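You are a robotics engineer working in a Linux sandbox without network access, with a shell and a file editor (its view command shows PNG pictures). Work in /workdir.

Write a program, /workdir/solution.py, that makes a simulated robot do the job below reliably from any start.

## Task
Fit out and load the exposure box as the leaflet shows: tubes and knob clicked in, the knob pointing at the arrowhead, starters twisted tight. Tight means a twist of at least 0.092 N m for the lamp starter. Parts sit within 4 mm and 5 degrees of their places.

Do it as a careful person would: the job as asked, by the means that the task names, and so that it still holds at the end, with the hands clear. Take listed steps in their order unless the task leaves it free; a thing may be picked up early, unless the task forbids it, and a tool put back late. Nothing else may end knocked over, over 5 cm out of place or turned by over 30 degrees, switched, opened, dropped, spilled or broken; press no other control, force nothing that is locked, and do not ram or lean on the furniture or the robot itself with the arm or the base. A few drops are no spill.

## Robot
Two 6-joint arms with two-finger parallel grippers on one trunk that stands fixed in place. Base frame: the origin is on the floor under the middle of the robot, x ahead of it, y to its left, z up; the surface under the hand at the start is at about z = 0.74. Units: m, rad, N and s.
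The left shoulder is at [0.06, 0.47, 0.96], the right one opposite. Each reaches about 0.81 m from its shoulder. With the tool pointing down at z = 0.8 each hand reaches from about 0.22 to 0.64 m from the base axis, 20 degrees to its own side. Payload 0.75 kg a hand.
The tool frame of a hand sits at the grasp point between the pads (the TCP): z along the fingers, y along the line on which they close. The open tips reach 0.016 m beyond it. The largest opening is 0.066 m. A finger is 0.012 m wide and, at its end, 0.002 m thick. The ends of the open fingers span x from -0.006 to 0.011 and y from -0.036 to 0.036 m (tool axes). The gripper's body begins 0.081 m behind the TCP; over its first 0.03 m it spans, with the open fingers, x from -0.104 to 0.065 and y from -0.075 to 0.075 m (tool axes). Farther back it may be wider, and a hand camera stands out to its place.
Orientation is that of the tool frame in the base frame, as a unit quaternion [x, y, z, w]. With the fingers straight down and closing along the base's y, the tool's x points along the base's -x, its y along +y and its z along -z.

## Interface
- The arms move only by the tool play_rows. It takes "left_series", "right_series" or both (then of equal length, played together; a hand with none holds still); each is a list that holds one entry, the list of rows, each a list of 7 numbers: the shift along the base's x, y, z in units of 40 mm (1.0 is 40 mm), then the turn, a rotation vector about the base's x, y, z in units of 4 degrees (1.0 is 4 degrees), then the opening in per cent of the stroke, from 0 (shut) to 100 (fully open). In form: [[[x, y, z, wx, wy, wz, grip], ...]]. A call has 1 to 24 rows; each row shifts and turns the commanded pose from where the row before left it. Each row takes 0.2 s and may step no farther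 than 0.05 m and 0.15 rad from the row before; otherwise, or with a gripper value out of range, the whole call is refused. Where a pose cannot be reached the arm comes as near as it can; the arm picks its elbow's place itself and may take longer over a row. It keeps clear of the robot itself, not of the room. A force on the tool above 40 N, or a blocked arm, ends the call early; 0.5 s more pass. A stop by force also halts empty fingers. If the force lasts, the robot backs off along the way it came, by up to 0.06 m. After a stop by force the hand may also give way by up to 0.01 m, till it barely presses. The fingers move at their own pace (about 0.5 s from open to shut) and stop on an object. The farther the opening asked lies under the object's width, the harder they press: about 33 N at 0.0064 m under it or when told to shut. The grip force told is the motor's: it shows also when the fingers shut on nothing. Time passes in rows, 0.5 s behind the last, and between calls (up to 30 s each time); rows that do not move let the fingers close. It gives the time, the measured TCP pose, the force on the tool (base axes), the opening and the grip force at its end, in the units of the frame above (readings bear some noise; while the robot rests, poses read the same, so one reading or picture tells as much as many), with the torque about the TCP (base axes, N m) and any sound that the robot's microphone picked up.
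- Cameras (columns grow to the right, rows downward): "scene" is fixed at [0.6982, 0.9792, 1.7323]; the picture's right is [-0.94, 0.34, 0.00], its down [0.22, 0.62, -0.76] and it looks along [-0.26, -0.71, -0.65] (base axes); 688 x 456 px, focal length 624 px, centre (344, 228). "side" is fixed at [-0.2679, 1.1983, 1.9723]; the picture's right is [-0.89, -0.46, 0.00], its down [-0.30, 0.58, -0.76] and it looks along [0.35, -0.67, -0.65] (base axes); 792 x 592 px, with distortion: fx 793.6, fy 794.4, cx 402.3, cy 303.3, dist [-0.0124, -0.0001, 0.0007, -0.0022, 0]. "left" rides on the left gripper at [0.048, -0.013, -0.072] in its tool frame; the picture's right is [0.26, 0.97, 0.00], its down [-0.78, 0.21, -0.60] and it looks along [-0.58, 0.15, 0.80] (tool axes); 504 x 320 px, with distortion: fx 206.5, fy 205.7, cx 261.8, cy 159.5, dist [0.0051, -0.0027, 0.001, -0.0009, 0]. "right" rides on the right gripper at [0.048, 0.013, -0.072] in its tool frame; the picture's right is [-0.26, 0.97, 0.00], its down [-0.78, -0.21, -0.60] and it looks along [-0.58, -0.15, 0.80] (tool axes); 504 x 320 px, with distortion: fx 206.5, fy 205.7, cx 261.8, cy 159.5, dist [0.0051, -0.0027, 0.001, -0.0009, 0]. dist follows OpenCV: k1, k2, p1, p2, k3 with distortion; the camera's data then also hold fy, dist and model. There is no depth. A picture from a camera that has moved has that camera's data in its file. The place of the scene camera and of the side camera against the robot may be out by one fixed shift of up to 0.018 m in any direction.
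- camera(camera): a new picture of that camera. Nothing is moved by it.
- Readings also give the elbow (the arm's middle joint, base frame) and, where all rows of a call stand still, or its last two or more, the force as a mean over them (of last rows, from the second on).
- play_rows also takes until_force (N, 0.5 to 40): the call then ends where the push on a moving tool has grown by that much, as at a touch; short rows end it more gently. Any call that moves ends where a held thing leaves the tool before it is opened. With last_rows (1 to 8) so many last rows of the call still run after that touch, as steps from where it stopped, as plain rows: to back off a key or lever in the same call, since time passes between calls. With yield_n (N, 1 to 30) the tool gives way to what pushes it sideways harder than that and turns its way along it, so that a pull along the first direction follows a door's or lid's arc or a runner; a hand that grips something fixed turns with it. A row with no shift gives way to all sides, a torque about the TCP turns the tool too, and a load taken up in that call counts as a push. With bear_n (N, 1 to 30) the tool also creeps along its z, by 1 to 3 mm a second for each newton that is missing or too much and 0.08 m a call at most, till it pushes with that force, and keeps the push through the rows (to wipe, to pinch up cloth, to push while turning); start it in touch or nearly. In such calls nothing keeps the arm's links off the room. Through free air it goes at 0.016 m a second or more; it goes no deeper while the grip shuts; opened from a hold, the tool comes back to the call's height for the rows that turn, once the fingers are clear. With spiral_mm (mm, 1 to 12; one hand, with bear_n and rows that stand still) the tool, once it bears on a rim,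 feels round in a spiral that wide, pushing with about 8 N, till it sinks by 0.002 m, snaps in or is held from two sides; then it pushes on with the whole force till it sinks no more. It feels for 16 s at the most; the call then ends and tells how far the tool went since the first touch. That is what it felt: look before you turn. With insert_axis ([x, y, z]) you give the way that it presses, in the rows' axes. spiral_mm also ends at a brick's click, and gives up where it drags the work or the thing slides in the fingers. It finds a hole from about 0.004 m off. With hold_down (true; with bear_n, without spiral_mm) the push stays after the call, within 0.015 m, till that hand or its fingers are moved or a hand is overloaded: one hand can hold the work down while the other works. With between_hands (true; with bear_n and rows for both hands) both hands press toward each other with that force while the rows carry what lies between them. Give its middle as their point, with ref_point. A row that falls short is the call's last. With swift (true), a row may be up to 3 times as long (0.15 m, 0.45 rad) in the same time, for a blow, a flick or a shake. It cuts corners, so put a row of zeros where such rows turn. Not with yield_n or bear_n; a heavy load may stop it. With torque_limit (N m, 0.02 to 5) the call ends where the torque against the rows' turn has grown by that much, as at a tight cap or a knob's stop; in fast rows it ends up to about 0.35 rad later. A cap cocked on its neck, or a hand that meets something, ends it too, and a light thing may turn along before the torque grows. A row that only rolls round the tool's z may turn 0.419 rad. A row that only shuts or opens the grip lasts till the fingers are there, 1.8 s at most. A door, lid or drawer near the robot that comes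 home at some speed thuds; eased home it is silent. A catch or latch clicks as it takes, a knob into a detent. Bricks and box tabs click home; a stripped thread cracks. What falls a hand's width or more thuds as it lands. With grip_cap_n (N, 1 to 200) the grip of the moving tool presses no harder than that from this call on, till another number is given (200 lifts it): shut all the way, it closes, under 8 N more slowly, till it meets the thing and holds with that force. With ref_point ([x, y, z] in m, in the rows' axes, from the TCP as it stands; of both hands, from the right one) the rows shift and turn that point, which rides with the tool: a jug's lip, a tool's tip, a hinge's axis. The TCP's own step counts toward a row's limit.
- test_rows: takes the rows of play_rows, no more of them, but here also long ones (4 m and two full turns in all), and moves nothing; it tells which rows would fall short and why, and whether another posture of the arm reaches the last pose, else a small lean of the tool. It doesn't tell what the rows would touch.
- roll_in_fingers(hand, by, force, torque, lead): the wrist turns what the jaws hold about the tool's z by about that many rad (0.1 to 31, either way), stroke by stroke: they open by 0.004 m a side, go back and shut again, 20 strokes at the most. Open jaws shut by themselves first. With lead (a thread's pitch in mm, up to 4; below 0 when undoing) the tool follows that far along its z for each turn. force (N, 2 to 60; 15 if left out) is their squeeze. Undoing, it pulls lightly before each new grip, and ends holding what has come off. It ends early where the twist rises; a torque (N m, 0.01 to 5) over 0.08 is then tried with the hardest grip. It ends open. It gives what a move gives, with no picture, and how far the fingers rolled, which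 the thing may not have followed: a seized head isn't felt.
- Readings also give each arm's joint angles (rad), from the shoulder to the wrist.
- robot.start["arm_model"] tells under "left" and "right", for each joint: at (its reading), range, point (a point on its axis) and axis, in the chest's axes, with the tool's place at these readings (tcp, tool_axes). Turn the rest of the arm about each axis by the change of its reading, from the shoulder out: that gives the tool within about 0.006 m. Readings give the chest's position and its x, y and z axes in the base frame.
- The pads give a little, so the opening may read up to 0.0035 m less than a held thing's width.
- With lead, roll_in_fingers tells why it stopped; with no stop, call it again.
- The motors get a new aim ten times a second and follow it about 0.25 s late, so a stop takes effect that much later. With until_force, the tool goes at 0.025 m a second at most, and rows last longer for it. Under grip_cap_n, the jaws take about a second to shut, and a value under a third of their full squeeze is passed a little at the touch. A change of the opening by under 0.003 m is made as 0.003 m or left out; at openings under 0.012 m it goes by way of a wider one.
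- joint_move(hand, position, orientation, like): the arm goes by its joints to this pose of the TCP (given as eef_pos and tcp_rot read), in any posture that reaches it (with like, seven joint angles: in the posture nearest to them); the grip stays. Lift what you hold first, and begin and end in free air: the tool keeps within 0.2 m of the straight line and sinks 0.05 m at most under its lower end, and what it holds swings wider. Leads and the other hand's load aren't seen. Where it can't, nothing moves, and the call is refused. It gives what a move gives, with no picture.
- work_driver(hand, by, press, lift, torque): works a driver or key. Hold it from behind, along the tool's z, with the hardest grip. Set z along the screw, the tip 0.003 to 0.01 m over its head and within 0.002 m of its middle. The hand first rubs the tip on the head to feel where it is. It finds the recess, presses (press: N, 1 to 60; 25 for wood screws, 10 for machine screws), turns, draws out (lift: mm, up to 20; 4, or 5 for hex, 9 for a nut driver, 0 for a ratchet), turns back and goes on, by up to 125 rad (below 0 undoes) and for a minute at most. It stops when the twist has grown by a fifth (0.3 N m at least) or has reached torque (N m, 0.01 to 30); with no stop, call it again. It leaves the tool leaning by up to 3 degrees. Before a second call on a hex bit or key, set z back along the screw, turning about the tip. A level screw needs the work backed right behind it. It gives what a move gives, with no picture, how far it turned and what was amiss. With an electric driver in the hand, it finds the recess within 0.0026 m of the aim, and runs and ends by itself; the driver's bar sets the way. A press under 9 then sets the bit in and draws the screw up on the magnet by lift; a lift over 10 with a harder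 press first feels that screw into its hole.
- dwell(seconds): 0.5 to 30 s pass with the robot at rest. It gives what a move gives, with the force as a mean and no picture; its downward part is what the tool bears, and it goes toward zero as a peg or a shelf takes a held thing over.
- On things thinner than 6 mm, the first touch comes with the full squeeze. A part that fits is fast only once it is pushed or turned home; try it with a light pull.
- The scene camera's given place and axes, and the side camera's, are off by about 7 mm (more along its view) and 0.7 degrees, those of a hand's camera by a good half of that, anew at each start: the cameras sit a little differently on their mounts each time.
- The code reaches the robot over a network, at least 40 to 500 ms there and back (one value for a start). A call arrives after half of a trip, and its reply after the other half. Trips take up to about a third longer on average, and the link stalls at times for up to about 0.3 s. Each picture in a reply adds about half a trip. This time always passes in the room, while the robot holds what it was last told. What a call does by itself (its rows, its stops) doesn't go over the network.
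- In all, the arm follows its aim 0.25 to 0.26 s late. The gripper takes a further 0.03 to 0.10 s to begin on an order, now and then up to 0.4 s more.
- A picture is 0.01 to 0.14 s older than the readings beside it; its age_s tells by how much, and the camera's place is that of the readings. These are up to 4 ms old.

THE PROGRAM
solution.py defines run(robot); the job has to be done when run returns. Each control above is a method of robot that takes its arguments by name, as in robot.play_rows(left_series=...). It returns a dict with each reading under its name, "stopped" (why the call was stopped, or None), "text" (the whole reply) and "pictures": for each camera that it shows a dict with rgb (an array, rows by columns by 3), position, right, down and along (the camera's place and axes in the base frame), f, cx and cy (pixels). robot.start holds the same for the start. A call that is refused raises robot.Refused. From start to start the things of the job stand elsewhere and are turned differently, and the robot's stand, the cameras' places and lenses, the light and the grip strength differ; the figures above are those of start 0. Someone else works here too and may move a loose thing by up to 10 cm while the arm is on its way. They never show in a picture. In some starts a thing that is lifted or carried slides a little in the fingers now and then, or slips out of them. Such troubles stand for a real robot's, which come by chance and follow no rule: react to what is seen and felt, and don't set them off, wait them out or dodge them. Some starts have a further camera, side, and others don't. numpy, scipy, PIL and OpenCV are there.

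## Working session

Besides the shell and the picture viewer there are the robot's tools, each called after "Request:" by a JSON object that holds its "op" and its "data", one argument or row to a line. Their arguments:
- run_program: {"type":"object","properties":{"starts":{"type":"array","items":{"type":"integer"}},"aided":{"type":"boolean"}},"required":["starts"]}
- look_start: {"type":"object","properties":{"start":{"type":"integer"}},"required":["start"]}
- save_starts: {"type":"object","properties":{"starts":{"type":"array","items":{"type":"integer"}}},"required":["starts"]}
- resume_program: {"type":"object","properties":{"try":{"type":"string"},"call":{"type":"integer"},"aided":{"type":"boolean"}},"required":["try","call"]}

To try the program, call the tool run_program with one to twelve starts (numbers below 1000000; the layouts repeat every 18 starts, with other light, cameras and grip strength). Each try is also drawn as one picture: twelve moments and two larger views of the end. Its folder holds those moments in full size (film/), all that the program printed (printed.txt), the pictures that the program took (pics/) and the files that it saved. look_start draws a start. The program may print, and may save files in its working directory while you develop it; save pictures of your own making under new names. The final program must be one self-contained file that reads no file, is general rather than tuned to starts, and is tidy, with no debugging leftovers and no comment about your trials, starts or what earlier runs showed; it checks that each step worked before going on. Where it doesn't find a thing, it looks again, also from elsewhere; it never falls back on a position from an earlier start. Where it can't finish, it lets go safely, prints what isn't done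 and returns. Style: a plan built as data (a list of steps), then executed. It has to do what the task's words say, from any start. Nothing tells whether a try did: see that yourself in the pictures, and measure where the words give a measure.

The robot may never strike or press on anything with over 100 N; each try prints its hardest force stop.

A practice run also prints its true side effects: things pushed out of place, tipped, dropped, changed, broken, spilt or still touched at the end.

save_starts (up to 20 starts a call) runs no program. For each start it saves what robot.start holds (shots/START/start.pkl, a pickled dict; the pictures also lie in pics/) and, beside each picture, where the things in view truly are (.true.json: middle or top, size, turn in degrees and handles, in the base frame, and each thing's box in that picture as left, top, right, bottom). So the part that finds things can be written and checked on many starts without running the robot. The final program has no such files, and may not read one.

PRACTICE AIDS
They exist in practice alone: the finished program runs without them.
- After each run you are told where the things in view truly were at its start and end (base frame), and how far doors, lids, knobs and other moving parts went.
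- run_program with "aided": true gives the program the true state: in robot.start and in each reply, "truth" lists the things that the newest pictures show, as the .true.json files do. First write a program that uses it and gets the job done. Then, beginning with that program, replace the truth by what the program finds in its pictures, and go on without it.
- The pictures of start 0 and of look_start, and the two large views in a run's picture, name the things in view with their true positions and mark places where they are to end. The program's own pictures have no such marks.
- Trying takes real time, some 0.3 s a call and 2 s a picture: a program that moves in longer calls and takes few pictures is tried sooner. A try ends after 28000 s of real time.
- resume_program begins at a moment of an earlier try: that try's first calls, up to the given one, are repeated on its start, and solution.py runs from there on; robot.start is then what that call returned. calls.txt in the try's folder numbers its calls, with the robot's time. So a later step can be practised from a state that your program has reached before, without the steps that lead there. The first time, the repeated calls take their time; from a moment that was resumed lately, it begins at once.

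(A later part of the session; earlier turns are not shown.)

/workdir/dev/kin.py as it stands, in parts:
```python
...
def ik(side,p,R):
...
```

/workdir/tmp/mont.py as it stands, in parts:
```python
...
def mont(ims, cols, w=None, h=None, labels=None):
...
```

Request:
{"op": "run_program", "data": {
  "starts": [0,8,11,13],
  "aided": true
}}

```text
start 0: the program ran to its end; ended at 161 s after 156 calls; force stops 0; side effects: none; picture: runs/006_start0/film.png
truly, at the start (base frame, m): framed glass middle [0.557, 0.316, 0.749], turned -170.0 degrees; pink coated screen middle [0.288, 0.374, 0.754], turned 105.0 degrees; pressure pad middle [0.236, -0.295, 0.765], turned -94.0 degrees; red ring weight middle [0.486, -0.538, 0.75], turned -110.0 degrees; red ring weight middle [0.26, -0.443, 0.75], turned -105.0 degrees; lamp tube middle [0.445, -0.353, 0.753], turned -111.0 degrees; lamp starter middle [0.312, -0.279, 0.75], turned 87.0 degrees; lamp tube middle [0.478, -0.366, 0.753], turned -111.0 degrees; lamp starter middle [0.353, -0.256, 0.758], turned -60.0 degrees; lamp tube middle [0.61, -0.427, 0.748], turned 88.0 degrees; lamp starter middle [0.374, -0.394, 0.75], turned -162.0 degrees; timer knob middle [0.355, -0.517, 0.748], turned 97.0 degrees; exposure box middle [0.385, -0.049, 0.767], turned -90.0 degrees; tube rest middle [0.479, -0.366, 0.746], turned -111.0 degrees; exposure leaflet middle [0.631, -0.058, 0.873], turned -92.0 degrees
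truly, at the end (base frame, m): framed glass middle [0.557, 0.316, 0.749], turned -170.0 degrees; pink coated screen middle [0.288, 0.374, 0.754], turned 105.0 degrees; pressure pad middle [0.236, -0.295, 0.765], turned -94.0 degrees; red ring weight middle [0.486, -0.538, 0.75], turned -110.0 degrees; red ring weight middle [0.26, -0.443, 0.75], turned -105.0 degrees; lamp tube middle [0.445, -0.353, 0.753], turned -111.0 degrees; lamp starter middle [0.312, -0.279, 0.75], turned 87.0 degrees; lamp tube middle [0.478, -0.366, 0.753], turned -111.0 degrees; lamp starter middle [0.353, -0.256, 0.758], turned -60.0 degrees; lamp tube middle [0.61, -0.427, 0.748], turned 88.0 degrees; lamp starter middle [0.374, -0.394, 0.75], turned -162.0 degrees; timer knob middle [0.355, -0.517, 0.748], turned 97.0 degrees; tube rest middle [0.479, -0.366, 0.746], turned -111.0 degrees; exposure box middle [0.385, -0.049, 0.767], turned -90.0 degrees

start 8: the program ran to its end; ended at 204 s after 156 calls; force stops 0; side effects: none; picture: runs/006_start8/film.png
truly, at the start (base frame, m): framed glass middle [0.551, 0.42, 0.749], turned -126.0 degrees; pink coated screen middle [0.281, 0.45, 0.754], turned -89.0 degrees; pressure pad middle [0.269, -0.324, 0.765], turned -134.0 degrees; red ring weight middle [0.294, -0.5, 0.75], turned -45.0 degrees; red ring weight middle [0.314, -0.155, 0.75], turned 124.0 degrees; lamp tube middle [0.449, -0.254, 0.753], turned -89.0 degrees; lamp starter middle [0.496, -0.138, 0.75], turned 94.0 degrees; lamp tube middle [0.569, -0.221, 0.748], turned 94.0 degrees; lamp starter middle [0.406, -0.154, 0.758], turned -97.0 degrees; lamp tube middle [0.547, -0.378, 0.748], turned 5.0 degrees; lamp starter middle [0.382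, -0.325, 0.75], turned 51.0 degrees; timer knob middle [0.422, -0.419, 0.748], turned 168.0 degrees; exposure box middle [0.385, 0.051, 0.767], turned -90.0 degrees; tube rest middle [0.486, -0.253, 0.746], turned -89.0 degrees; exposure leaflet middle [0.732, 0.033, 0.873], turned -96.0 degrees
truly, at the end (base frame, m): framed glass middle [0.551, 0.42, 0.749], turned -126.0 degrees; pink coated screen middle [0.281, 0.45, 0.754], turned -89.0 degrees; pressure pad middle [0.269, -0.324, 0.765], turned -134.0 degrees; red ring weight middle [0.294, -0.5, 0.75], turned -45.0 degrees; red ring weight middle [0.314, -0.155, 0.75], turned 124.0 degrees; lamp tube middle [0.449, -0.254, 0.753], turned -89.0 degrees; lamp starter middle [0.496, -0.138, 0.75], turned 94.0 degrees; lamp tube middle [0.569, -0.221, 0.748], turned 94.0 degrees; lamp starter middle [0.406, -0.154, 0.758], turned -97.0 degrees; lamp tube middle [0.547, -0.378, 0.748], turned 5.0 degrees; lamp starter middle [0.382, -0.325, 0.75], turned 51.0 degrees; timer knob middle [0.422, -0.419, 0.748], turned 168.0 degrees; tube rest middle [0.486, -0.253, 0.746], turned -89.0 degrees; exposure box middle [0.385, 0.051, 0.767], turned -90.0 degrees

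start 11: the program ran to its end; ended at 150 s after 156 calls; force stops 0; side effects: none; picture: runs/006_start11/film.png
truly, at the start (base frame, m): framed glass middle [0.66, 0.432, 0.749], turned 13.0 degrees; pink coated screen middle [0.417, 0.383, 0.754], turned -75.0 degrees; pressure pad middle [0.353, -0.217, 0.765], turned -2.0 degrees; red ring weight middle [0.326, -0.421, 0.75], turned 73.0 degrees; red ring weight middle [0.461, -0.309, 0.75], turned -157.0 degrees; lamp tube middle [0.55, -0.211, 0.753], turned -100.0 degrees; lamp starter middle [0.424, -0.123, 0.75], turned 28.0 degrees; lamp tube middle [0.585, -0.217, 0.753], turned -100.0 degrees; lamp starter middle [0.545, -0.106, 0.75], turned -171.0 degrees; lamp tube middle [0.621, -0.223, 0.753], turned -100.0 degrees; lamp starter middle [0.449, -0.194, 0.758], turned -88.0 degrees; timer knob middle [0.344, -0.319, 0.748], turned 178.0 degrees; exposure box middle [0.485, 0.101, 0.767], turned -90.0 degrees
truly, at the end (base frame, m): framed glass middle [0.66, 0.432, 0.749], turned 13.0 degrees; pink coated screen middle [0.417, 0.383, 0.754], turned -75.0 degrees; pressure pad middle [0.353, -0.217, 0.765], turned -2.0 degrees; red ring weight middle [0.326, -0.421, 0.75], turned 73.0 degrees; red ring weight middle [0.461, -0.309, 0.75], turned -157.0 degrees; lamp tube middle [0.55, -0.211, 0.753], turned -100.0 degrees; lamp starter middle [0.424, -0.123, 0.75], turned 28.0 degrees; lamp tube middle [0.585, -0.217, 0.753], turned -100.0 degrees; lamp starter middle [0.545, -0.106, 0.75], turned -171.0 degrees; lamp tube middle [0.621, -0.223, 0.753], turned -100.0 degrees; lamp starter middle [0.449, -0.194, 0.758], turned -88.0 degrees; timer knob middle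 [0.344, -0.319, 0.748], turned 178.0 degrees; tube rest middle [0.586, -0.217, 0.746], turned -100.0 degrees; exposure box middle [0.485, 0.101, 0.767], turned -90.0 degrees

start 13: the program ran to its end; ended at 165 s after 156 calls; force stops 0; side effects: none; picture: runs/006_start13/film.png
truly, at the start (base frame, m): framed glass middle [0.651, 0.489, 0.749], turned 70.0 degrees; pink coated screen middle [0.426, 0.483, 0.754], turned -103.0 degrees; pressure pad middle [0.287, -0.179, 0.765], turned 83.0 degrees; red ring weight middle [0.274, -0.045, 0.75], turned 55.0 degrees; red ring weight middle [0.27, -0.313, 0.75], turned -101.0 degrees; lamp tube middle [0.498, -0.2, 0.753], turned -90.0 degrees; lamp starter middle [0.428, -0.106, 0.75], turned 155.0 degrees; lamp tube middle [0.534, -0.2, 0.753], turned -90.0 degrees; lamp starter middle [0.418, -0.188, 0.75], turned -179.0 degrees; lamp tube middle [0.631, -0.243, 0.748], turned 75.0 degrees; lamp starter middle [0.398, -0.251, 0.75], turned 135.0 degrees; timer knob middle [0.339, -0.315, 0.748], turned 23.0 degrees; exposure box middle [0.435, 0.101, 0.767], turned -90.0 degrees; tube rest middle [0.535, -0.2, 0.746], turned -90.0 degrees; exposure leaflet middle [0.731, 0.075, 0.873], turned -81.0 degrees
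truly, at the end (base frame, m): framed glass middle [0.651, 0.489, 0.749], turned 70.0 degrees; pink coated screen middle [0.426, 0.483, 0.754], turned -103.0 degrees; pressure pad middle [0.287, -0.179, 0.765], turned 83.0 degrees; red ring weight middle [0.274, -0.045, 0.75], turned 55.0 degrees; red ring weight middle [0.27, -0.313, 0.75], turned -101.0 degrees; lamp tube middle [0.498, -0.2, 0.753], turned -90.0 degrees; lamp starter middle [0.428, -0.106, 0.75], turned 155.0 degrees; lamp tube middle [0.534, -0.2, 0.753], turned -90.0 degrees; lamp starter middle [0.418, -0.188, 0.75], turned -179.0 degrees; lamp tube middle [0.631, -0.243, 0.748], turned 75.0 degrees; lamp starter middle [0.398, -0.251, 0.75], turned 135.0 degrees; timer knob middle [0.339, -0.315, 0.748], turned 23.0 degrees; tube rest middle [0.535, -0.2, 0.746], turned -90.0 degrees; exposure box middle [0.435, 0.101, 0.767], turned -90.0 degrees
```

```bash
cd /workdir; ls -l --time-style=full-iso runs/*/solution.py runs/*/printed.txt | tail -12
```

```text
-rw-r--r-- 1 agent agent 2706 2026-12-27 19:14:33.719139917 +0000 runs/004_start1/printed.txt
-rw-r--r-- 1 agent agent 4327 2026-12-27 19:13:38.436949036 +0000 runs/004_start1/solution.py
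-rw-r--r-- 1 agent agent 8056 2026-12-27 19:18:56.805136783 +0000 runs/005_start1/printed.txt
-rw-r--r-- 1 agent agent 5446 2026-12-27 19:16:03.718547120 +0000 runs/005_start1/solution.py
-rw-r--r-- 1 agent agent    0 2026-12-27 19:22:19.121168549 +0000 runs/006_start0/printed.txt
-rw-r--r-- 1 agent agent 6575 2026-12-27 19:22:18.587051327 +0000 runs/006_start0/solution.py
-rw-r--r-- 1 agent agent    0 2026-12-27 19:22:19.880373852 +0000 runs/006_start11/printed.txt
-rw-r--r-- 1 agent agent 6575 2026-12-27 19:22:19.392866173 +0000 runs/006_start11/solution.py
-rw-r--r-- 1 agent agent    0 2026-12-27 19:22:20.081029935 +0000 runs/006_start13/printed.txt
-rw-r--r-- 1 agent agent 6575 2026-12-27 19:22:19.562652824 +0000 runs/006_start13/solution.py
-rw-r--r-- 1 agent agent    0 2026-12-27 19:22:19.643865882 +0000 runs/006_start8/printed.txt
-rw-r--r-- 1 agent agent 6575 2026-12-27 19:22:18.817724392 +0000 runs/006_start8/solution.py
```

```bash
cd /workdir; cat > dev/logs.py <<'E'
import pickle, json, cv2, numpy as np, glob, os
from kin import *
def load(run):
    return pickle.load(open(f'/workdir/runs/{run}/log.pkl','rb'))
def rgb(run,i,cam):
    return cv2.imread(f'/workdir/runs/{run}/pics/{i:03d}_{cam}.png')[:,:,::-1].copy()
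def pose(r,s): return np.array(r[s+'_eef_pos']),Rot.from_quat(r[s+'_tcp_rot']).as_matrix()
def commanded(log):
    c={s:pose(log[0][2],s) for s in('left','right')}; out=[]
    for name,kw,r,tag in log:
        for s in c:
            for row in kw.get(s+'_series',[[]])[0]:
                c[s]=(c[s][0]+np.array(row[:3])*0.04,Rot.from_rotvec(np.radians(row[3:6])*4).as_matrix()@c[s][1])
        out.append(dict(c))
    return out
E
ls runs/006_start0/pics | head -12 | tr '\n' ' '; python3 - <<'E'
import sys; sys.path.insert(0,'/workdir/dev')
from logs import *
np.set_printoptions(precision=1)
for run in ['006_start0']:
    log=load(run); C=commanded(log); prev=None
    for i,((name,kw,r,tag),c) in enumerate(zip(log,C)):
        if name!='play_rows' or 'right_series' not in kw: continue
        qc=ik('right',*c['right']); q=np.delete(r['right_joint angles'],2)
        if prev is not None and i>20: print(i,'dq',np.clip((qc-prev)*1000,-999,999).round().astype(int),'q-qc',((q-qc)*1000).round().astype(int),r['right_contact_force'])
        prev=qc
E
```

```text
000_left.json 000_left.png 000_right.json 000_right.png 000_scene.json 000_scene.png 000_side.json 000_side.png 005_right.json 005_right.png 007_right.json 007_right.png 21 dq [ 811  381 -564   42    5  999] q-qc [  6  -6  17 -19  -4   8] [-8.7, -12.1, -1.3]
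23 dq [-174 -252  497  169 -276 -999] q-qc [ -4  30  -3  19  12 -14] [9.1, 10.1, -3.3]
25 dq [ 199  484 -769 -272  621  999] q-qc [  0 -13  26  -4 -14  -6] [-8.4, -15.4, -0.8]
27 dq [ -76 -488  726 -299 -714 -999] q-qc [ -4  39 -26  48  34 -44] [7.7, 10.9, -1.6]
29 dq [  0 -46 -44  34  85 -46] q-qc [ -6  41  -7  38  22 -36] [-0.9, 0.4, -6.7]
31 dq [  0  46  44 -34 -85  46] q-qc [ -6  -3 -24  44  34 -49] [0.8, 1.4, 5.2]
33 dq [-102   -5   97  526   50  999] q-qc [  0   4   2   5  -8 -17] [4.5, 5.5, 0.1]
35 dq [-101  179 -412 -156  416 -999] q-qc [ -4   7 -12  16  34  -7] [-11.1, -8.5, -1.5]
37 dq [  99   65  100   15 -224  999] q-qc [ -3 -12   5   1  -3  -8] [1.8, 1.2, 4.0]
39 dq [-136 -355  457  516 -311 -228] q-qc [  8  27  -5 -17  -1  16] [7.8, 7.3, -2.6]
41 dq [  0 -58 -41 -62  86  78] q-qc [  6  23  17 -10 -13  17] [-0.3, 0.5, -7.9]
43 dq [  0  58  41  62 -86 -78] q-qc [  6 -19  -3 -21   2  25] [2.3, 1.9, 5.3]
45 dq [ 170  179 -182 -334  105 -347] q-qc [ -6 -16  22  13 -10  -5] [-6.4, -8.3, -0.2]
47 dq [ 138  109 -396 -188  441  999] q-qc [  3 -10  16 -10  -3   2] [-8.2, -11.1, -1.4]
49 dq [-114 -148  425    4 -489 -999] q-qc [  1  25   3  14  -3 -11] [7.9, 9.5, -4.0]
51 dq [ -75  130  -71  694 -127  843] q-qc [ 10 -13  20 -29 -12  24] [-5.2, -5.4, 3.3]
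53 dq [  0 -60 -23 -79  65  95] q-qc [  8  32  15 -17 -16  23] [-1.5, -0.3, -6.9]
55 dq [  0  60  23  79 -65 -95] q-qc [  8 -15   1 -26  -5  29] [1.8, 1.8, 4.6]
57 dq [-409   71 -377 -717  623  -42] q-qc [  5 -18  29   3 -17  -1] [-13.1, -4.2, -0.3]
58 dq [12  0  0  0  0  0] q-qc [ -4 -16  23   2 -10  -1] [-12.4, -6.0, -1.1]
59 dq [12  0  0  0  0  0] q-qc [ -2 -12  20  -2 -12  -1] [-2.5, -1.5, 2.7]
60 dq [12  0  0  0  0  0] q-qc [ -2 -12  20  -2 -12   1] [-9.1, -3.1, 0.1]
61 dq [12  0  0  0  0  0] q-qc [ -2 -12  18  -2 -12   1] [-8.4, -4.6, -0.2]
62 dq [-12   0   0   0   0   0] q-qc [  3 -12  18  -2 -12   1] [-6.7, -2.1, 0.7]
63 dq [-12   0   0   0   0   0] q-qc [  3 -12  18  -2 -12  -1] [-10.0, -4.1, 0.0]
64 dq [-12   0   0   0   0   0] q-qc [  5 -12  18  -2 -12  -1] [-6.6, -2.5, 0.3]
65 dq [-12   0   0   0   0   0] q-qc [  3 -12  18  -2 -12  -1] [-8.5, -3.4, 1.0]
66 dq [-12   0   0   0   0   0] q-qc [  4 -11  18  -2 -10  -1] [-5.1, -1.4, 1.3]
67 dq [-12   0   0   0   0   0] q-qc [  4 -11  18  -2 -12  -1] [-5.6, -1.6, 0.6]
68 dq [ 0 12  0  0  0  0] q-qc [  4 -16  17  -2 -10  -1] [-7.0, -2.8, 1.3]
69 dq [ 0 12  0  0  0  0] q-qc [  4 -15  17  -2 -12  -1] [-5.2, -1.1, 1.8]
70 dq [ 0 12  0  0  0  0] q-qc [  4 -19  18  -2 -13  -1] [0.9, 0.4, 4.3]
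71 dq [ 0 12  0  0  0  0] q-qc [  2 -18  18  -2 -13  -1] [-3.0, -1.6, 2.2]
72 dq [  0 -12   0   0   0   0] q-qc [  2  -5  18  -2 -10  -1] [-7.8, -2.5, -0.2]
73 dq [  0 -12   0   0   0   0] q-qc [ 2  7 17 -3 -8 -2] [-4.1, -1.6, -2.1]
74 dq [  0 -12   0   0   0   0] q-qc [  2  19  17  -3 -10  -2] [5.9, 2.6, -1.8]
75 dq [  0 -12   0   0   0   0] q-qc [  2  30  17  -2 -10  -2] [7.2, 1.9, -4.1]
76 dq [  0 -12   0   0   0   0] q-qc [  2  28  17  -2 -13   1] [8.7, 3.0, -2.3]
77 dq [  0 -12   0   0   0   0] q-qc [ 2 34 17 -2 -6  1] [-0.4, -0.3, -6.5]
78 dq [ 0  0 12  0  0  0] q-qc [  2  26  11  -2 -13   1] [14.5, 5.6, -1.9]
79 dq [ 0  0 12  0  0  0] q-qc [  2  26   6  -3 -13   1] [13.6, 4.5, -2.6]
80 dq [ 0  0 12  0  0  0] q-qc [  2  26   3  -3 -10  -1] [12.9, 4.8, -2.9]
81 dq [ 0  0 12  0  0  0] q-qc [  2  26   5  -2 -10  -1] [12.1, 5.2, -1.6]
82 dq [  0   0 -12   0   0   0] q-qc [  2  26  19  -2 -12  -1] [9.2, 3.3, -3.1]
83 dq [  0   0 -12   0   0   0] q-qc [ 2 24 17 -2 -6 -1] [-3.6, -1.2, -5.6]
84 dq [  0   0 -12   0   0   0] q-qc [ 2 24 18 -2 -8 -1] [0.8, 0.1, -4.3]
85 dq [  0   0 -12   0   0   0] q-qc [  2  24  25  -2 -12  -1] [0.5, -0.1, -4.2]
86 dq [  0   0 -12   0   0   0] q-qc [  2  22  30  -2 -13  -1] [-2.1, 0.1, -4.7]
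87 dq [  0   0 -12   0   0   0] q-qc [  2  22  28  -2 -13  -1] [-1.4, -0.4, -4.5]
88 dq [ 0  0  0 12  0  0] q-qc [  2  22  23  -5 -13  -1] [-3.8, -1.5, -5.6]
89 dq [ 0  0  0 12  0  0] q-qc [  2  20  21  -1 -13  -1] [-1.9, -0.6, -5.2]
90 dq [ 0  0  0 12  0  0] q-qc [  2  20  20 -10 -12   5] [4.2, 1.9, -4.9]
91 dq [ 0  0  0 12  0  0] q-qc [  2  20  20  -4 -12  -1] [2.4, 2.7, -3.7]
92 dq [  0   0   0 -12   0   0] q-qc [  2  20  20   2 -12  -1] [7.6, 2.1, -2.9]
93 dq [  0   0   0 -12   0   0] q-qc [  2  19  20   0 -12   3] [0.2, 1.3, -3.8]
94 dq [  0   0   0 -12   0   0] q-qc [  2  19  18  -2 -12   1] [-0.2, 0.7, -3.8]
95 dq [  0   0   0 -12   0   0] q-qc [  2  19  18  -3 -12   5] [1.5, 0.0, -3.9]
96 dq [  0   0   0 -12   0   0] q-qc [ 2 19 16  2 -5  1] [-5.4, -2.2, -4.1]
97 dq [  0   0   0 -12   0   0] q-qc [  2  19  14   0 -10  -1] [-2.6, -0.7, -3.2]
98 dq [ 0  0  0  0 12  0] q-qc [  2  19  14  -2 -17  -1] [2.6, 1.1, -3.6]
99 dq [ 0  0  0  0 12  0] q-qc [  2  17  14  -2 -16  -1] [2.8, 1.4, -2.1]
100 dq [ 0  0  0  0 12  0] q-qc [  1  17  14   0 -16  -1] [5.3, 2.6, -3.0]
101 dq [ 0  0  0  0 12  0] q-qc [  1  17  14   0 -18  -2] [5.1, 2.8, -3.5]
102 dq [  0   0   0   0 -12   0] q-qc [ 1 17 14 -2  0 -2] [-1.0, -0.3, -3.4]
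103 dq [  0   0   0   0 -12   0] q-qc [ 1 17 14 -2 -2 -2] [1.6, 0.4, -1.2]
104 dq [  0   0   0   0 -12   0] q-qc [ 1 17 14 -4 -4 -2] [4.5, 2.0, -0.9]
105 dq [  0   0   0   0 -12   0] q-qc [ 1 15 14 -2 -6 -2] [4.4, 2.6, -1.1]
106 dq [  0   0   0   0 -12   0] q-qc [  1  15  13  -2 -10  -2] [8.2, 2.6, -0.6]
107 dq [  0   0   0   0 -12   0] q-qc [ 1 15 14  0 -7 -4] [5.7, 2.1, -0.5]
108 dq [ 0  0  0  0  0 12] q-qc [  1  15  14  -2 -12  -7] [3.8, 1.1, -1.7]
109 dq [ 0  0  0  0  0 12] q-qc [  1  15  14   0 -10  -7] [6.4, 2.4, -0.6]
110 dq [ 0  0  0  0  0 12] q-qc [  1  15  14   0 -12  -9] [8.5, 2.6, -0.8]
111 dq [ 0  0  0  0  0 12] q-qc [  1  15  14  -4 -10  -3] [0.8, 0.5, -2.5]
112 dq [  0   0   0   0   0 -12] q-qc [  1  13  14   0 -10   2] [5.5, 2.5, -1.2]
113 dq [  0   0   0   0   0 -12] q-qc [  1  13  14  -2 -10   3] [6.8, 2.0, -0.6]
114 dq [  0   0   0   0   0 -12] q-qc [  1  13  14   0 -10   5] [0.2, 0.3, -1.9]
115 dq [  0   0   0   0   0 -12] q-qc [  1  13  14  -2 -10   5] [1.4, 0.2, -2.5]
116 dq [  0   0   0   0   0 -12] q-qc [ 1 13 14 -2 -9  3] [-2.8, -1.4, -2.9]
117 dq [  0   0   0   0   0 -12] q-qc [ 1 13 14  1 -9  2] [5.0, 2.0, -1.5]
118 dq [ -61 -809  672   24  209  -61] q-qc [ 4  9 -8 -3 -5  4] [8.5, 3.1, 1.5]
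```

```bash
cd /workdir; cat > dev/vis0.py <<'E'
"""first model-fit tool, used to learn the geometry"""
import numpy as np, cv2
from kin import *
from scipy.spatial.transform import Rotation as Rot
def T(R=np.eye(3),p=(0,0,0)):
    M=np.eye(4); M[:3,:3]=R; M[:3,3]=p; return M
def inv(M): return T(M[:3,:3].T,-M[:3,:3].T@M[:3,3])
def ap(M,P): return np.asarray(P)@M[:3,:3].T+M[:3,3]
def expm(x): return T(Rot.from_rotvec(x[3:]).as_matrix(),x[:3])
def logm(M): return np.r_[M[:3,3],Rot.from_matrix(M[:3,:3]).as_rotvec()]
PROTO={'teal':((-0.42,0.17),(0.2,0.09)),'table':((0.2,-0.22),(0.08,0.1)),'white':((-0.02,-0.02),(0.07,0.07)),'wood':((0.25,-0.65),(0.1,0.22)),
 'brown':((0.55,-0.45),(0.15,0.17)),'red':((1.1,-0.08),(0.3,0.12)),'pink':((0.75,0.42),(0.2,0.13)),'lilac':((0.04,0.23),(0.06,0.09)),'green':((-0.7,-0.42),(0.3,0.2))}
class View:
    def __init__(s,pic,rgb):
        s.rgb=rgb; s.f=np.array([pic['f'],pic.get('fy',pic['f'])]); s.c=np.array([pic['cx'],pic['cy']]); s.dist=np.array(pic.get('dist',[0]*5),float)
        R=np.array([pic['right'],pic['down'],pic['along']]).T; s.told=T(Rot.from_matrix(R).as_matrix(),pic['position'])
        s.img=np.sqrt(cv2.GaussianBlur(rgb.astype(np.float32),(0,0),0.6)/255)
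        L=np.log(cv2.GaussianBlur(rgb.astype(np.float32),(0,0),0.8)+4); s.ch=np.dstack([L[...,0]-L[...,1],L[...,2]-L[...,1]])
        lk={k:np.exp(-0.5*(((s.ch-np.float32(m))/np.float32(sd))**2).sum(2)) for k,(m,sd) in PROTO.items()}
        tot=sum(lk.values())+0.01; s.cls={k:(v/tot).astype(np.float32) for k,v in lk.items()}
        s.free=np.ones(rgb.shape[:2],np.float32)
    def project(s,P):
        z=np.maximum(P[...,2],1e-3); x,y=P[...,0]/z,P[...,1]/z; r=np.minimum(x*x+y*y,4); k1,k2,p1,p2,_=s.dist; g=1+k1*r+k2*r*r
        return np.stack([x*g+2*p1*x*y+p2*(r+2*x*x),y*g+p1*(r+2*y*y)+2*p2*x*y],-1)*s.f+s.c
    def rays(s,uv):
        uv=np.asarray(uv,float); d=np.concatenate([(uv-s.c)/s.f,np.ones(uv.shape[:-1]+(1,))],-1)
        for _ in range(2): d[...,:2]-=(s.project(d)-uv)/s.f
        return d
def sample(im,uv):
    uv=np.asarray(uv,np.float32)
    if uv.ndim==2: return sample(im,uv[:,None])[:,0]
    return cv2.remap(im,uv[...,0],uv[...,1],cv2.INTER_LINEAR,borderMode=cv2.BORDER_CONSTANT,borderValue=0)
class Shape:
    """boxes: (lo,hi,mat); cyls along z: (x,y,z0,z1,r,mat); marks: (polygon, mat) lying flat"""
    def __init__(s,boxes=(),cyls=(),lines=(),counts=None,step=0.003):
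        s.lo=np.array([np.minimum(b[0],b[1]) for b in boxes]).reshape(-1,3); s.hi=np.array([np.maximum(b[0],b[1]) for b in boxes]).reshape(-1,3)
        s.cy=np.array([c[:5] for c in cyls],float).reshape(-1,5); s.mats=[b[2] for b in boxes]+[c[5] for c in cyls]+['other']
        segs=[]
        for lo,hi in zip(s.lo,s.hi):
            for a in range(3):
                for i in(lo,hi):
                    for j in(lo,hi):
                        p=lo.copy(); p[(a+1)%3]=i[(a+1)%3]; p[(a+2)%3]=j[(a+2)%3]; q=p.copy(); q[a]=hi[a]; segs.append((p,q))
        s.counts=counts or [int(np.linalg.norm(q-p)/step+0.4) for p,q in segs]+[int(2*np.pi*c[4]/step*1.5)+2 for c in s.cy]+[max(2,int((c[3]-c[2])/step*1.5)) for c in s.cy]
        P,D=[],[]
        for (p,q),n in zip(segs,s.counts):
            if n: P.append(p+np.outer((np.arange(n)+.5)/n,q-p)); D.append(np.tile((q-p)/np.linalg.norm(q-p),(n,1)))
        for c,n in zip(s.cy,s.counts[len(segs):]):
            a=np.arange(n)*2*np.pi/n
            for z in (c[2:4] if c[3]-c[2]>0.001 else c[3:4]):
                P.append(np.c_[c[0]+c[4]*np.cos(a),c[1]+c[4]*np.sin(a),np.full(n,z)]); D.append(np.c_[-np.sin(a),np.cos(a),0*a])
        s.P,s.D=np.vstack(P),np.vstack(D)
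    def edges(s,eye):
        P,D=[s.P],[s.D]
        for c,n in zip(s.cy,s.counts[len(s.counts)-len(s.cy):]):
            if c[3]-c[2]<0.001: continue
            v=eye[:2]-c[:2]; a=np.arctan2(v[1],v[0]); b=np.arccos(min(1,c[4]/np.linalg.norm(v)))
            for t in(a+b,a-b):
                P.append(np.c_[np.full(n,c[0]+c[4]*np.cos(t)),np.full(n,c[1]+c[4]*np.sin(t)),c[2]+(np.arange(n)+.5)/n*(c[3]-c[2])]); D.append(np.tile([0,0,1.],(n,1)))
        return np.vstack(P),np.vstack(D)
    def cast(s,eye,d):
        """depth, solid index, face code"""
        d=np.where(np.abs(d)<1e-9,1e-9,d); ts,fs=[],[]
        if len(s.lo):
            a=(s.lo-eye)[None]/d[:,None]; b=(s.hi-eye)[None]/d[:,None]; n=np.minimum(a,b); t=n.max(2); ok=(t<np.maximum(a,b).min(2))&(t>0)
            ts.append(np.where(ok,t,np.inf)); fs.append(n.argmax(2))
        if len(s.cy):
            o=eye[:2]-s.cy[:,:2]; A=(d[:,:2]**2).sum(1)[:,None]; B=d[:,:2]@o.T; C=(o**2).sum(1)-s.cy[:,4]**2; disc=B*B-A*C; sq=np.sqrt(np.maximum(disc,0))
            z0=(s.cy[:,2]-eye[2])/d[:,2:]; z1=(s.cy[:,3]-eye[2])/d[:,2:]; side=(-B-sq)/A; cap=np.minimum(z0,z1); t=np.maximum(side,cap)
            ok=(disc>0)&(t<np.minimum((-B+sq)/A,np.maximum(z0,z1)))&(t>0); ts.append(np.where(ok,t,np.inf)); fs.append(np.where(cap>side,2,3))
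        t=np.hstack(ts); k=t.argmin(1); i=np.arange(len(d)); t=t[i,k]; f=np.hstack(fs)[i,k]
        return t,np.where(np.isinf(t),len(s.mats)-1,k),np.where(np.isinf(t),-1,f)
def visible(v,sh,M):
    """M: object in camera"""
    Mi=inv(M); eye=Mi[:3,3]; P,D=sh.edges(eye); C=ap(M,P); uv=v.project(C); h,w=v.free.shape
    idx=np.flatnonzero((C[:,2]>0.02)&(uv[:,0]>2)&(uv[:,1]>2)&(uv[:,0]<w-3)&(uv[:,1]<h-3)&(np.abs(C[:,:2]/C[:,2:]).max(1)<1.6))
    if len(idx): idx=idx[sample(v.free,uv[idx])>0.9]
    C,uv=C[idx],uv[idx]; tg=v.project(C+1e-4*D[idx]@M[:3,:3].T)-uv; n=np.c_[-tg[:,1],tg[:,0]]/np.maximum(np.linalg.norm(tg,axis=1),1e-9)[:,None]
    (t0,k0,f0),(t1,k1,f1)=[sh.cast(eye,v.rays(uv+e*n)@M[:3,:3]) for e in(-0.15,0.15)]
    mats=np.array(sh.mats); m0,m1=mats[k0],mats[k1]; near=np.minimum(t0,t1)
    with np.errstate(invalid='ignore'): ok=(np.abs(near-C[:,2])<0.0025)&((m0!=m1)|(f0!=f1)|(np.abs(t0-t1)>0.003))
    return idx[ok],P[idx[ok]],uv[ok],n[ok],m0[ok],m1[ok]
def classmap(v,m): return v.cls.get({'floor':'white','hole':'teal','steel':'white','black':'white'}.get(m,m))
def search(v,uv,n,m0,m1,reach,strict):
    t=np.arange(-reach-2,reach+2.01,0.5); tg=np.c_[n[:,1],-n[:,0]]; pts=uv[:,None]+t[None,:,None]*n[:,None]
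    prof=sum(sample(v.img,pts+e*tg[:,None]) for e in(-1,0,1))/3
    g=np.linalg.norm(prof[:,5:-3]-prof[:,3:-5],axis=2); t=t[4:-4]
    w=np.ones_like(g)
    for m in set(m0)|set(m1):
        c=classmap(v,m)
        if c is None: continue
        pc=sample(c,pts); a,b=pc[:,:-8],pc[:,8:]
        for mine,theirs,here,there in((m0,m1,a,b),(m1,m0,b,a)):
            k=mine==m; w[k]*=0.1+here[k]; k=k&(theirs=='other'); w[k]*=1.1-there[k]
    fr=sample(v.free,pts); w*=fr[:,:-8]*fr[:,8:]
    peak=(g>=np.roll(g,1,1))&(g>=np.roll(g,-1,1)); peak[:,[0,-1]]=False
    sc=peak*np.minimum(g,0.1)**0.7*w*np.exp(-0.5*(t/(0.7*reach))**2); k=np.clip(sc.argmax(1),1,len(t)-2); i=np.arange(len(uv))
    a,b,c=g[i,k-1],g[i,k],g[i,k+1]; off=t[k]+0.25*(a-c)/np.minimum(a-2*b+c,-1e-6)
    q=np.clip(b/0.04,0,1)*np.minimum(w[i,k],1)*peak[i,k]
    if strict: q=q*(np.array([id(classmap(v,m)) for m in m0])!=np.array([id(classmap(v,m)) for m in m1]))
    return off,q
def fit(v,sh,M,sig=(0.012,0.07),reaches=(24,16,10,6,4,3,2.5)):
    M0=M.copy(); W=np.diag([1/sig[0]**2]*3+[1/sig[1]**2]*3); piv=T(p=[0,0,0.1])
    for reach in reaches:
        idx,P,uv,n,m0,m1=visible(v,sh,M)
        if len(idx)<10: return M,None
        off,q=search(v,uv,n,m0,m1,reach,reach>5); goal=uv+off[:,None]*n
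        for it in range(5):
            C=ap(M,P); r=((goal-v.project(C))*n).sum(1)
            g=np.c_[n*v.f/C[:,2:],-(n*v.f*C[:,:2]).sum(1)/C[:,2]**2]; J=np.c_[g,np.cross(C-piv[:3,3],g)]
            s=max(0.6,reach/(3+it)); w=q/(1+(r/s)**2)**2/s**2/4
            x=np.linalg.solve(J.T@(J*w[:,None])+W,J.T@(w*r)-W@logm(inv(piv)@M@inv(M0)@piv)); M=piv@expm(x)@inv(piv)@M
    r=((goal-v.project(ap(M,P)))*n).sum(1)
    return M,dict(idx=idx,goal=goal,n=n,q=q,r=r,score=(q*(np.abs(r)<1)).sum()/len(q),m0=m0,m1=m1)
def draw(v,items,k=2):
    im=cv2.resize((255*(v.rgb[:,:,::-1]/255)**0.8).astype(np.uint8),None,fx=k,fy=k,interpolation=cv2.INTER_CUBIC)
    for sh,M in items:
        uv=visible(v,sh,M)[2]
        for p in (uv+0.5)*k-0.5: cv2.circle(im,(int(p[0]*16),int(p[1]*16)),12,(0,0,255),-1,cv2.LINE_AA,4)
    return im
E
cat > dev/boxgeo.py <<'E'
from vis0 import *
G0=dict(hw=.084,y0=-.159,y1=-.061,y2=.159,top=.054,rim=.005,ledge=.046,notch=.04,wx=.068,wy=.094,floor=.004,pan=.034,phw=.084,
 sx0=-.036,sx1=.008,sx2=.052,sy=-.095,ro=.0148,ri=.011,rz=.001,kx=-.055,ky=-.132,kr=.003,kz=.012,cp=.036,cw=.011,b0=.069,b1=.076,bz=.03,j0=.058,j1=.066,jz=.022,jw=.0085,sz=.01,cx=0.0,cy=0.0)
def boxshape(G,counts=None):
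    g=type('G',(),G); yc=(g.y1+g.y2)/2; hl=(g.y2-g.y1)/2; B=[];C=[]
    B.append(((-g.phw,g.y0,0),(g.phw,g.y1,g.pan),'teal')); B.append(((-g.wx,yc-g.wy,0),(g.wx,yc+g.wy,g.floor),'floor'))
    for s in(-1,1):
        B.append(((s*g.wx,g.y1,0),(s*g.hw,g.y2,g.ledge),'teal')); B.append(((-g.wx,yc+s*g.wy,0),(g.wx,yc+s*hl,g.ledge),'teal'))
        B.append(((-g.hw,yc+s*(hl-g.rim),g.ledge),(g.hw,yc+s*hl,g.top),'teal'))
        for t in(-1,1): B.append(((s*(g.hw-g.rim),yc+t*g.notch,g.ledge),(s*g.hw,yc+t*(hl-g.rim),g.top),'teal'))
        for x in(-g.cp+g.cx,g.cx,g.cp+g.cx):
            y=yc+g.cy
            B.append(((x-g.cw,y+s*g.b0,g.floor),(x+g.cw,y+s*g.b1,g.bz),'white')); B.append(((x-g.jw,y+s*g.j0,g.floor),(x+g.jw,y+s*g.j1,g.sz),'white'))
            for t in(-1,1): B.append(((x+t*g.jw,y+s*g.j0,g.floor),(x+t*g.cw,y+s*g.j1,g.jz),'white'))
    for x in(g.sx0,g.sx1,g.sx2):
        C.append((x,g.sy,g.pan+g.rz-.0005,g.pan+g.rz,g.ro,'white')); C.append((x,g.sy,g.pan+g.rz-.0005,g.pan+g.rz+1e-5,g.ri,'hole'))
    C.append((g.kx,g.ky,g.pan,g.pan+g.kz,g.kr,'steel'))
    return Shape(B,C,counts=counts)
def rough_fingers(v):
    dark=(cv2.GaussianBlur(v.rgb.max(2),(0,0),1)<85)&(v.cls['teal']<0.5)&(v.cls['table']+v.cls['wood']<0.8)
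    dark=cv2.morphologyEx(dark.astype(np.uint8),cv2.MORPH_OPEN,np.ones((5,5)))
    v.free=1-cv2.dilate(dark,np.ones((7,7))).astype(np.float32)
E
cat > tmp/t1.py <<'E'
import sys; sys.path[:0]=['/workdir/dev','/workdir/tmp']
from boxgeo import *; from mont import mont
import pickle,time
L=pickle.load(open('/workdir/runs/005_start1/log.pkl','rb'))
sh=boxshape(G0); ims=[]
for k in (0,1,2,4,18,20):
    p=L[k][2]['pictures'][L[k][1]]; v=View(p,p['rgb']); rough_fingers(v)
    M=inv(v.told)@T(p=[0.385,0.001,0.74]); t=time.time(); M2,o=fit(v,sh,M); print(k,o['score'],len(o['q']),time.time()-t,logm(M2@inv(M)))
    ims.append(draw(v,[(sh,M2)]))
cv2.imwrite('/workdir/tmp/a.png',mont(ims,2,900,570))
E
python3 tmp/t1.py
```

```text
0 0.42290488 696 0.1327829360961914 [ 0.0138 -0.005  -0.002  -0.0471 -0.0589 -0.0437]
1 0.4007213 865 0.17622733116149902 [-0.0012  0.0018 -0.006  -0.0072 -0.03   -0.0375]
2 0.49759492 929 0.16524028778076172 [ 0.0055 -0.0065 -0.0038 -0.052  -0.0273 -0.0557]
4 0.3419566 1429 0.24853944778442383 [ 0.0035 -0.      0.0009  0.0016 -0.0393 -0.063 ]
18 0.47036326 1738 0.25925707817077637 [ 0.0099  0.0063  0.0039  0.0058 -0.0404  0.0588]
20 0.52375114 1019 0.17626190185546875 [ 0.0085  0.0069  0.004   0.0045 -0.0455  0.0564]
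```

View /workdir/tmp/a.png

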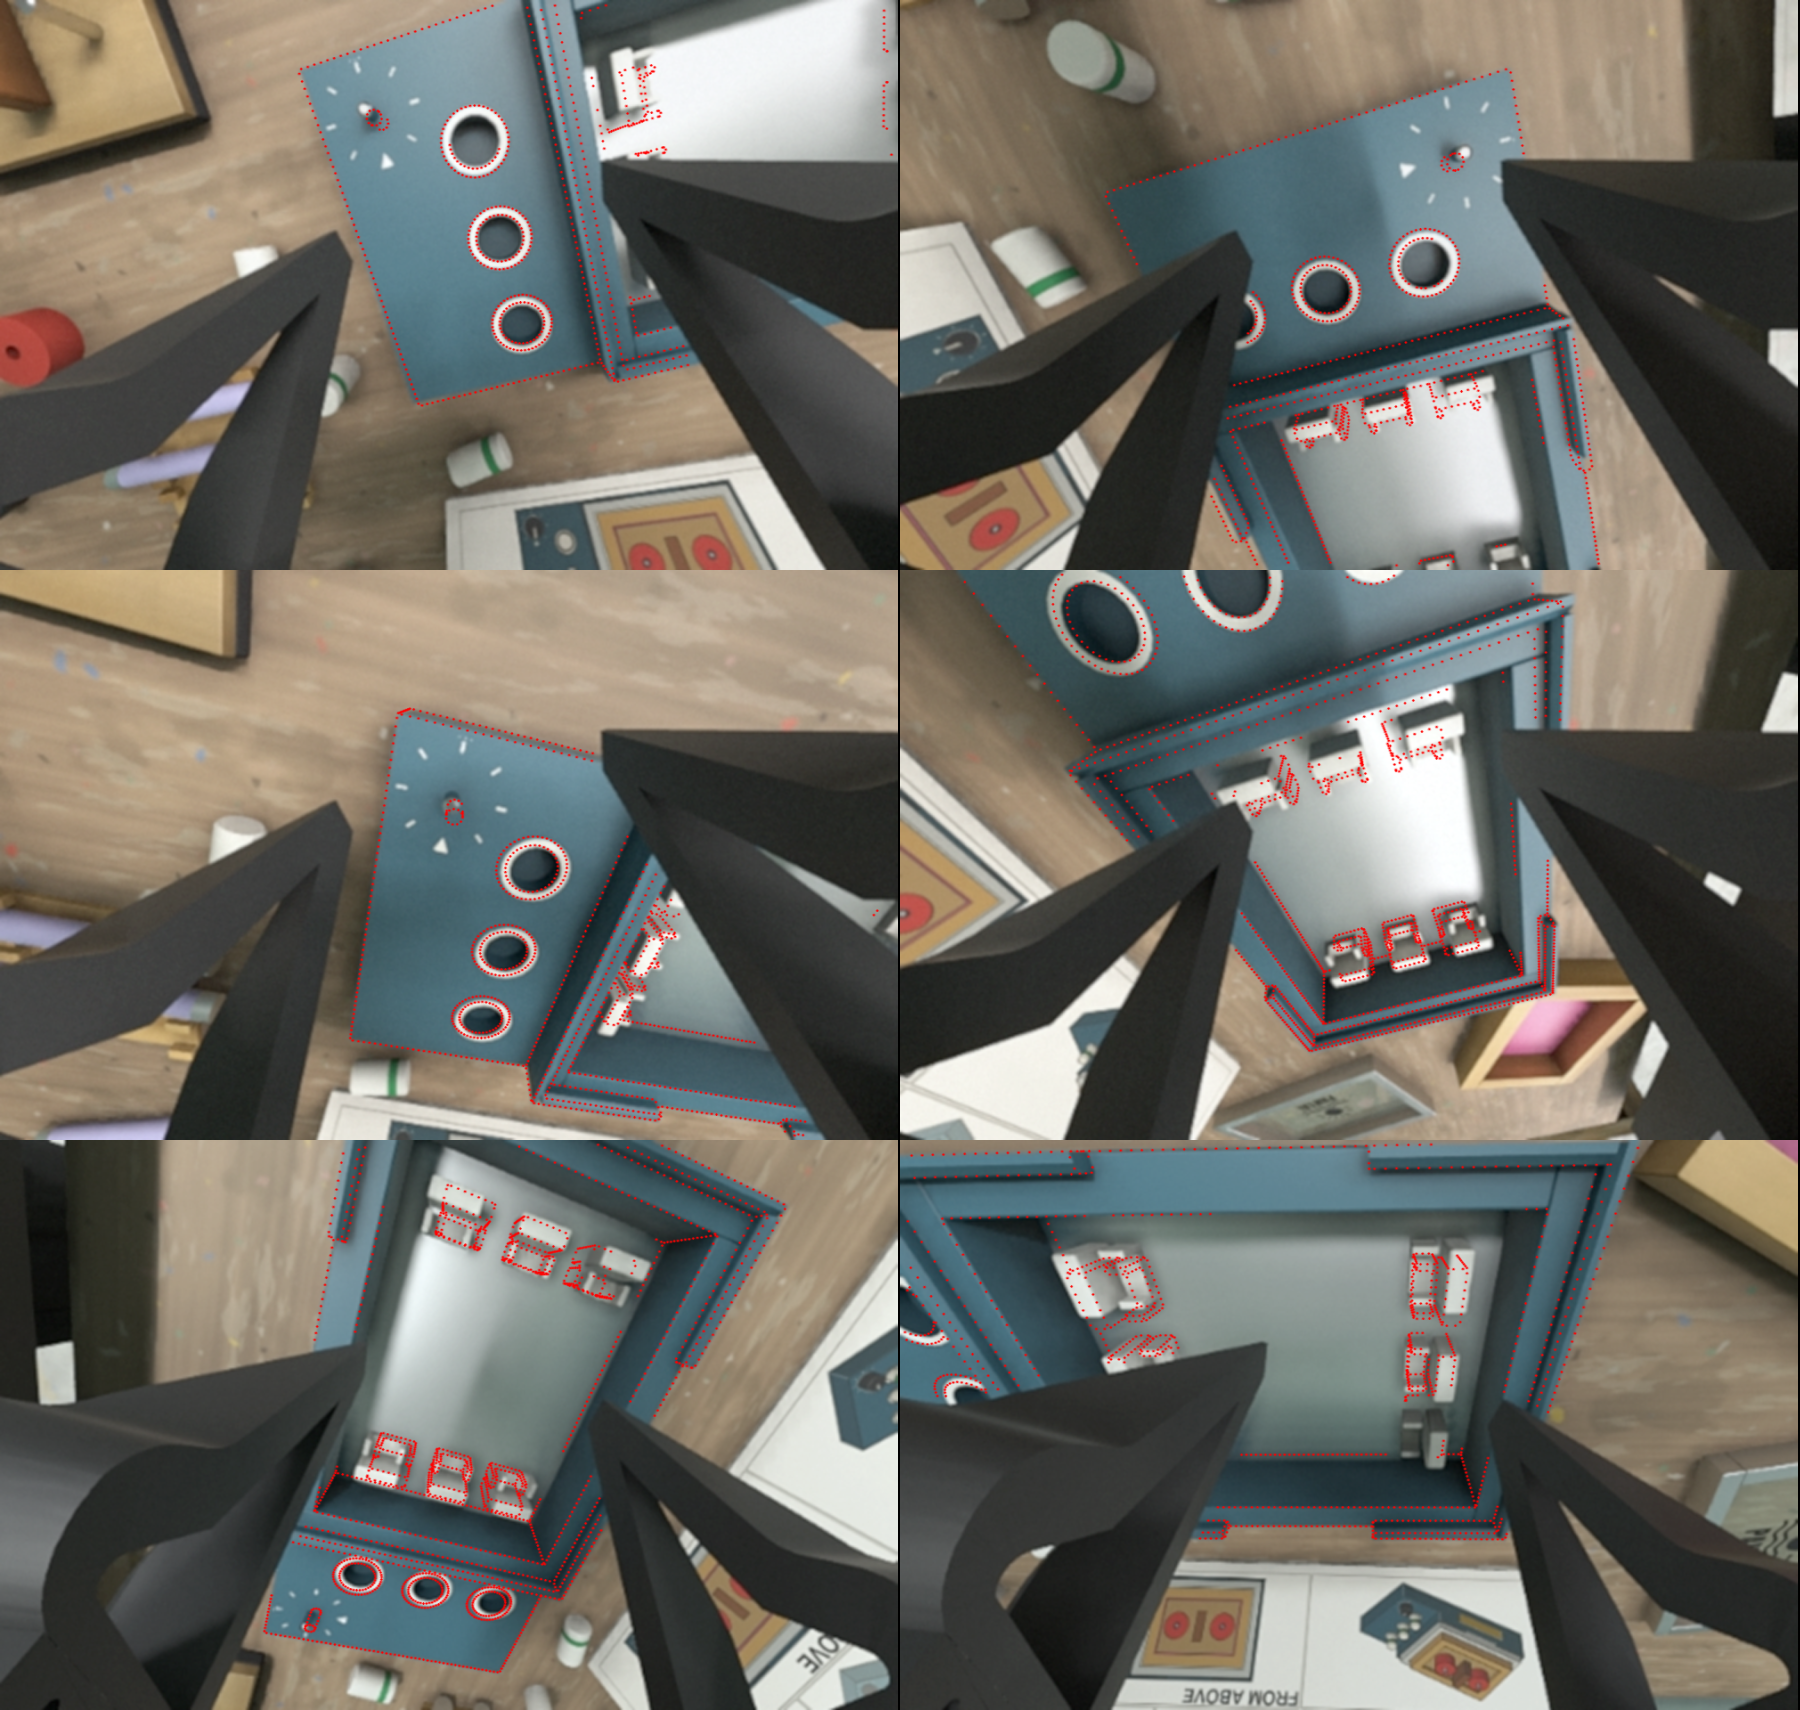

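```bash
cd /workdir; sed -i 's|s.img=np.sqrt(cv2.GaussianBlur(rgb.astype(np.float32),(0,0),0.6)/255)|s.img=cv2.GaussianBlur(rgb.astype(np.float32),(0,0),0.6)/255*1.2|' dev/vis0.py; cat > tmp/ba.py <<'E'
import sys; sys.path[:0]=['/workdir/dev','/workdir/tmp']
from boxgeo import *; from mont import mont; from logs import *
import pickle,time
V=[]
for run in ['006_start0','006_start8','006_start11','006_start13']:
    log=load(run); b=[t['centre'] for t in log[0][2]['truth'] if 'box' in t['name']][0]; B=T(p=[b[0],b[1],0.74])
    for i,(name,kw,r,tag) in enumerate(log):
        if tag and tag[0]=='box':
            c=kw['camera']; v=View(r['pictures'][c],rgb(run,i,c)); rough_fingers(v); V.append([v,inv(v.told)@B,run,i,c,B])
G=dict(G0,cp=.039,bz=.036,jz=.027,sz=.014,kx=-.058,ky=-.133,j0=.06,j1=.068)
sh=boxshape(G)
for e in V: e[1],o=fit(e[0],sh,e[1])
keys=[k for k in G if k not in('hw','y0','y2','top')]
for it in range(9):
    sh=boxshape(G); sh2=[boxshape(dict(G,**{k:G[k]+1e-5}),sh.counts) for k in keys]
    H=np.eye(len(keys))/0.004**2; g=np.zeros(len(keys)); sc=[]
    for e in V:
        v=e[0]; e[1],o=fit(v,sh,e[1],reaches=(5,4) if it<4 else (3,)); M=e[1]; sc.append(o['score'])
        eye=inv(M)[:3,3]; P=sh.edges(eye)[0][o['idx']]; C=ap(M,P); n=o['n']; r=o['r']
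        gr=np.c_[n*v.f/C[:,2:],-(n*v.f*C[:,:2]).sum(1)/C[:,2]**2]; Jp=np.c_[gr,np.cross(C,gr)]
        Jg=np.array([(((s2.edges(eye)[0][o['idx']]-P)@M[:3,:3].T)*gr).sum(1)/1e-5 for s2 in sh2]).T
        s=2.0 if it<4 else 0.8; w=o['q']/(1+(r/s)**2)**2
        A=Jp.T@(Jp*w[:,None]); Bm=Jp.T@(Jg*w[:,None])
        H+=Jg.T@(Jg*w[:,None])-Bm.T@np.linalg.solve(A,Bm); g+=Jg.T@(w*r)-Bm.T@np.linalg.solve(A,Jp.T@(w*r))
    x=np.linalg.solve(H,g)*1.4
    for k,d in zip(keys,x): G[k]+=d
    print(it,np.mean(sc).round(3),np.min(sc).round(3),np.abs(x).max().round(5))
print({k:round(float(v)*1000,1) for k,v in G.items()})
pickle.dump((G,[(e[0].told,e[1],*e[2:],s) for e,s in zip(V,sc)]),open('/workdir/tmp/ba.pkl','wb'))
sh=boxshape(G); o=np.argsort(sc)
cv2.imwrite('/workdir/tmp/a.png',mont([draw(V[k][0],[(sh,V[k][1])]) for k in (o[0],o[40],o[100],o[-1])],2,900,570))
E
time python3 tmp/ba.py
```

```text
[ WARN:0@0.220] global loadsave.cpp:275 findDecoder imread_('/workdir/runs/006_start0/pics/022_right.png'): can't open/read file: check file path/integrity
Traceback (most recent call last):
  File "/workdir/tmp/ba.py", line 9, in <module>
    c=kw['camera']; v=View(r['pictures'][c],rgb(run,i,c)); rough_fingers(v); V.append([v,inv(v.told)@B,run,i,c,B])
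                                            ~~~^^^^^^^^^
  File "/workdir/dev/logs.py", line 6, in rgb
    return cv2.imread(f'/workdir/runs/{run}/pics/{i:03d}_{cam}.png')[:,:,::-1].copy()
           ~~~~~~~~~~~~~~~~~~~~~~~~~~~~~~~~~~~~~~~~~~~~~~~~~~~~~~~~~^^^^^^^^^^
TypeError: 'NoneType' object is not subscriptable

real	0m0.482s
user	0m0.478s
sys	0m0.069s
```

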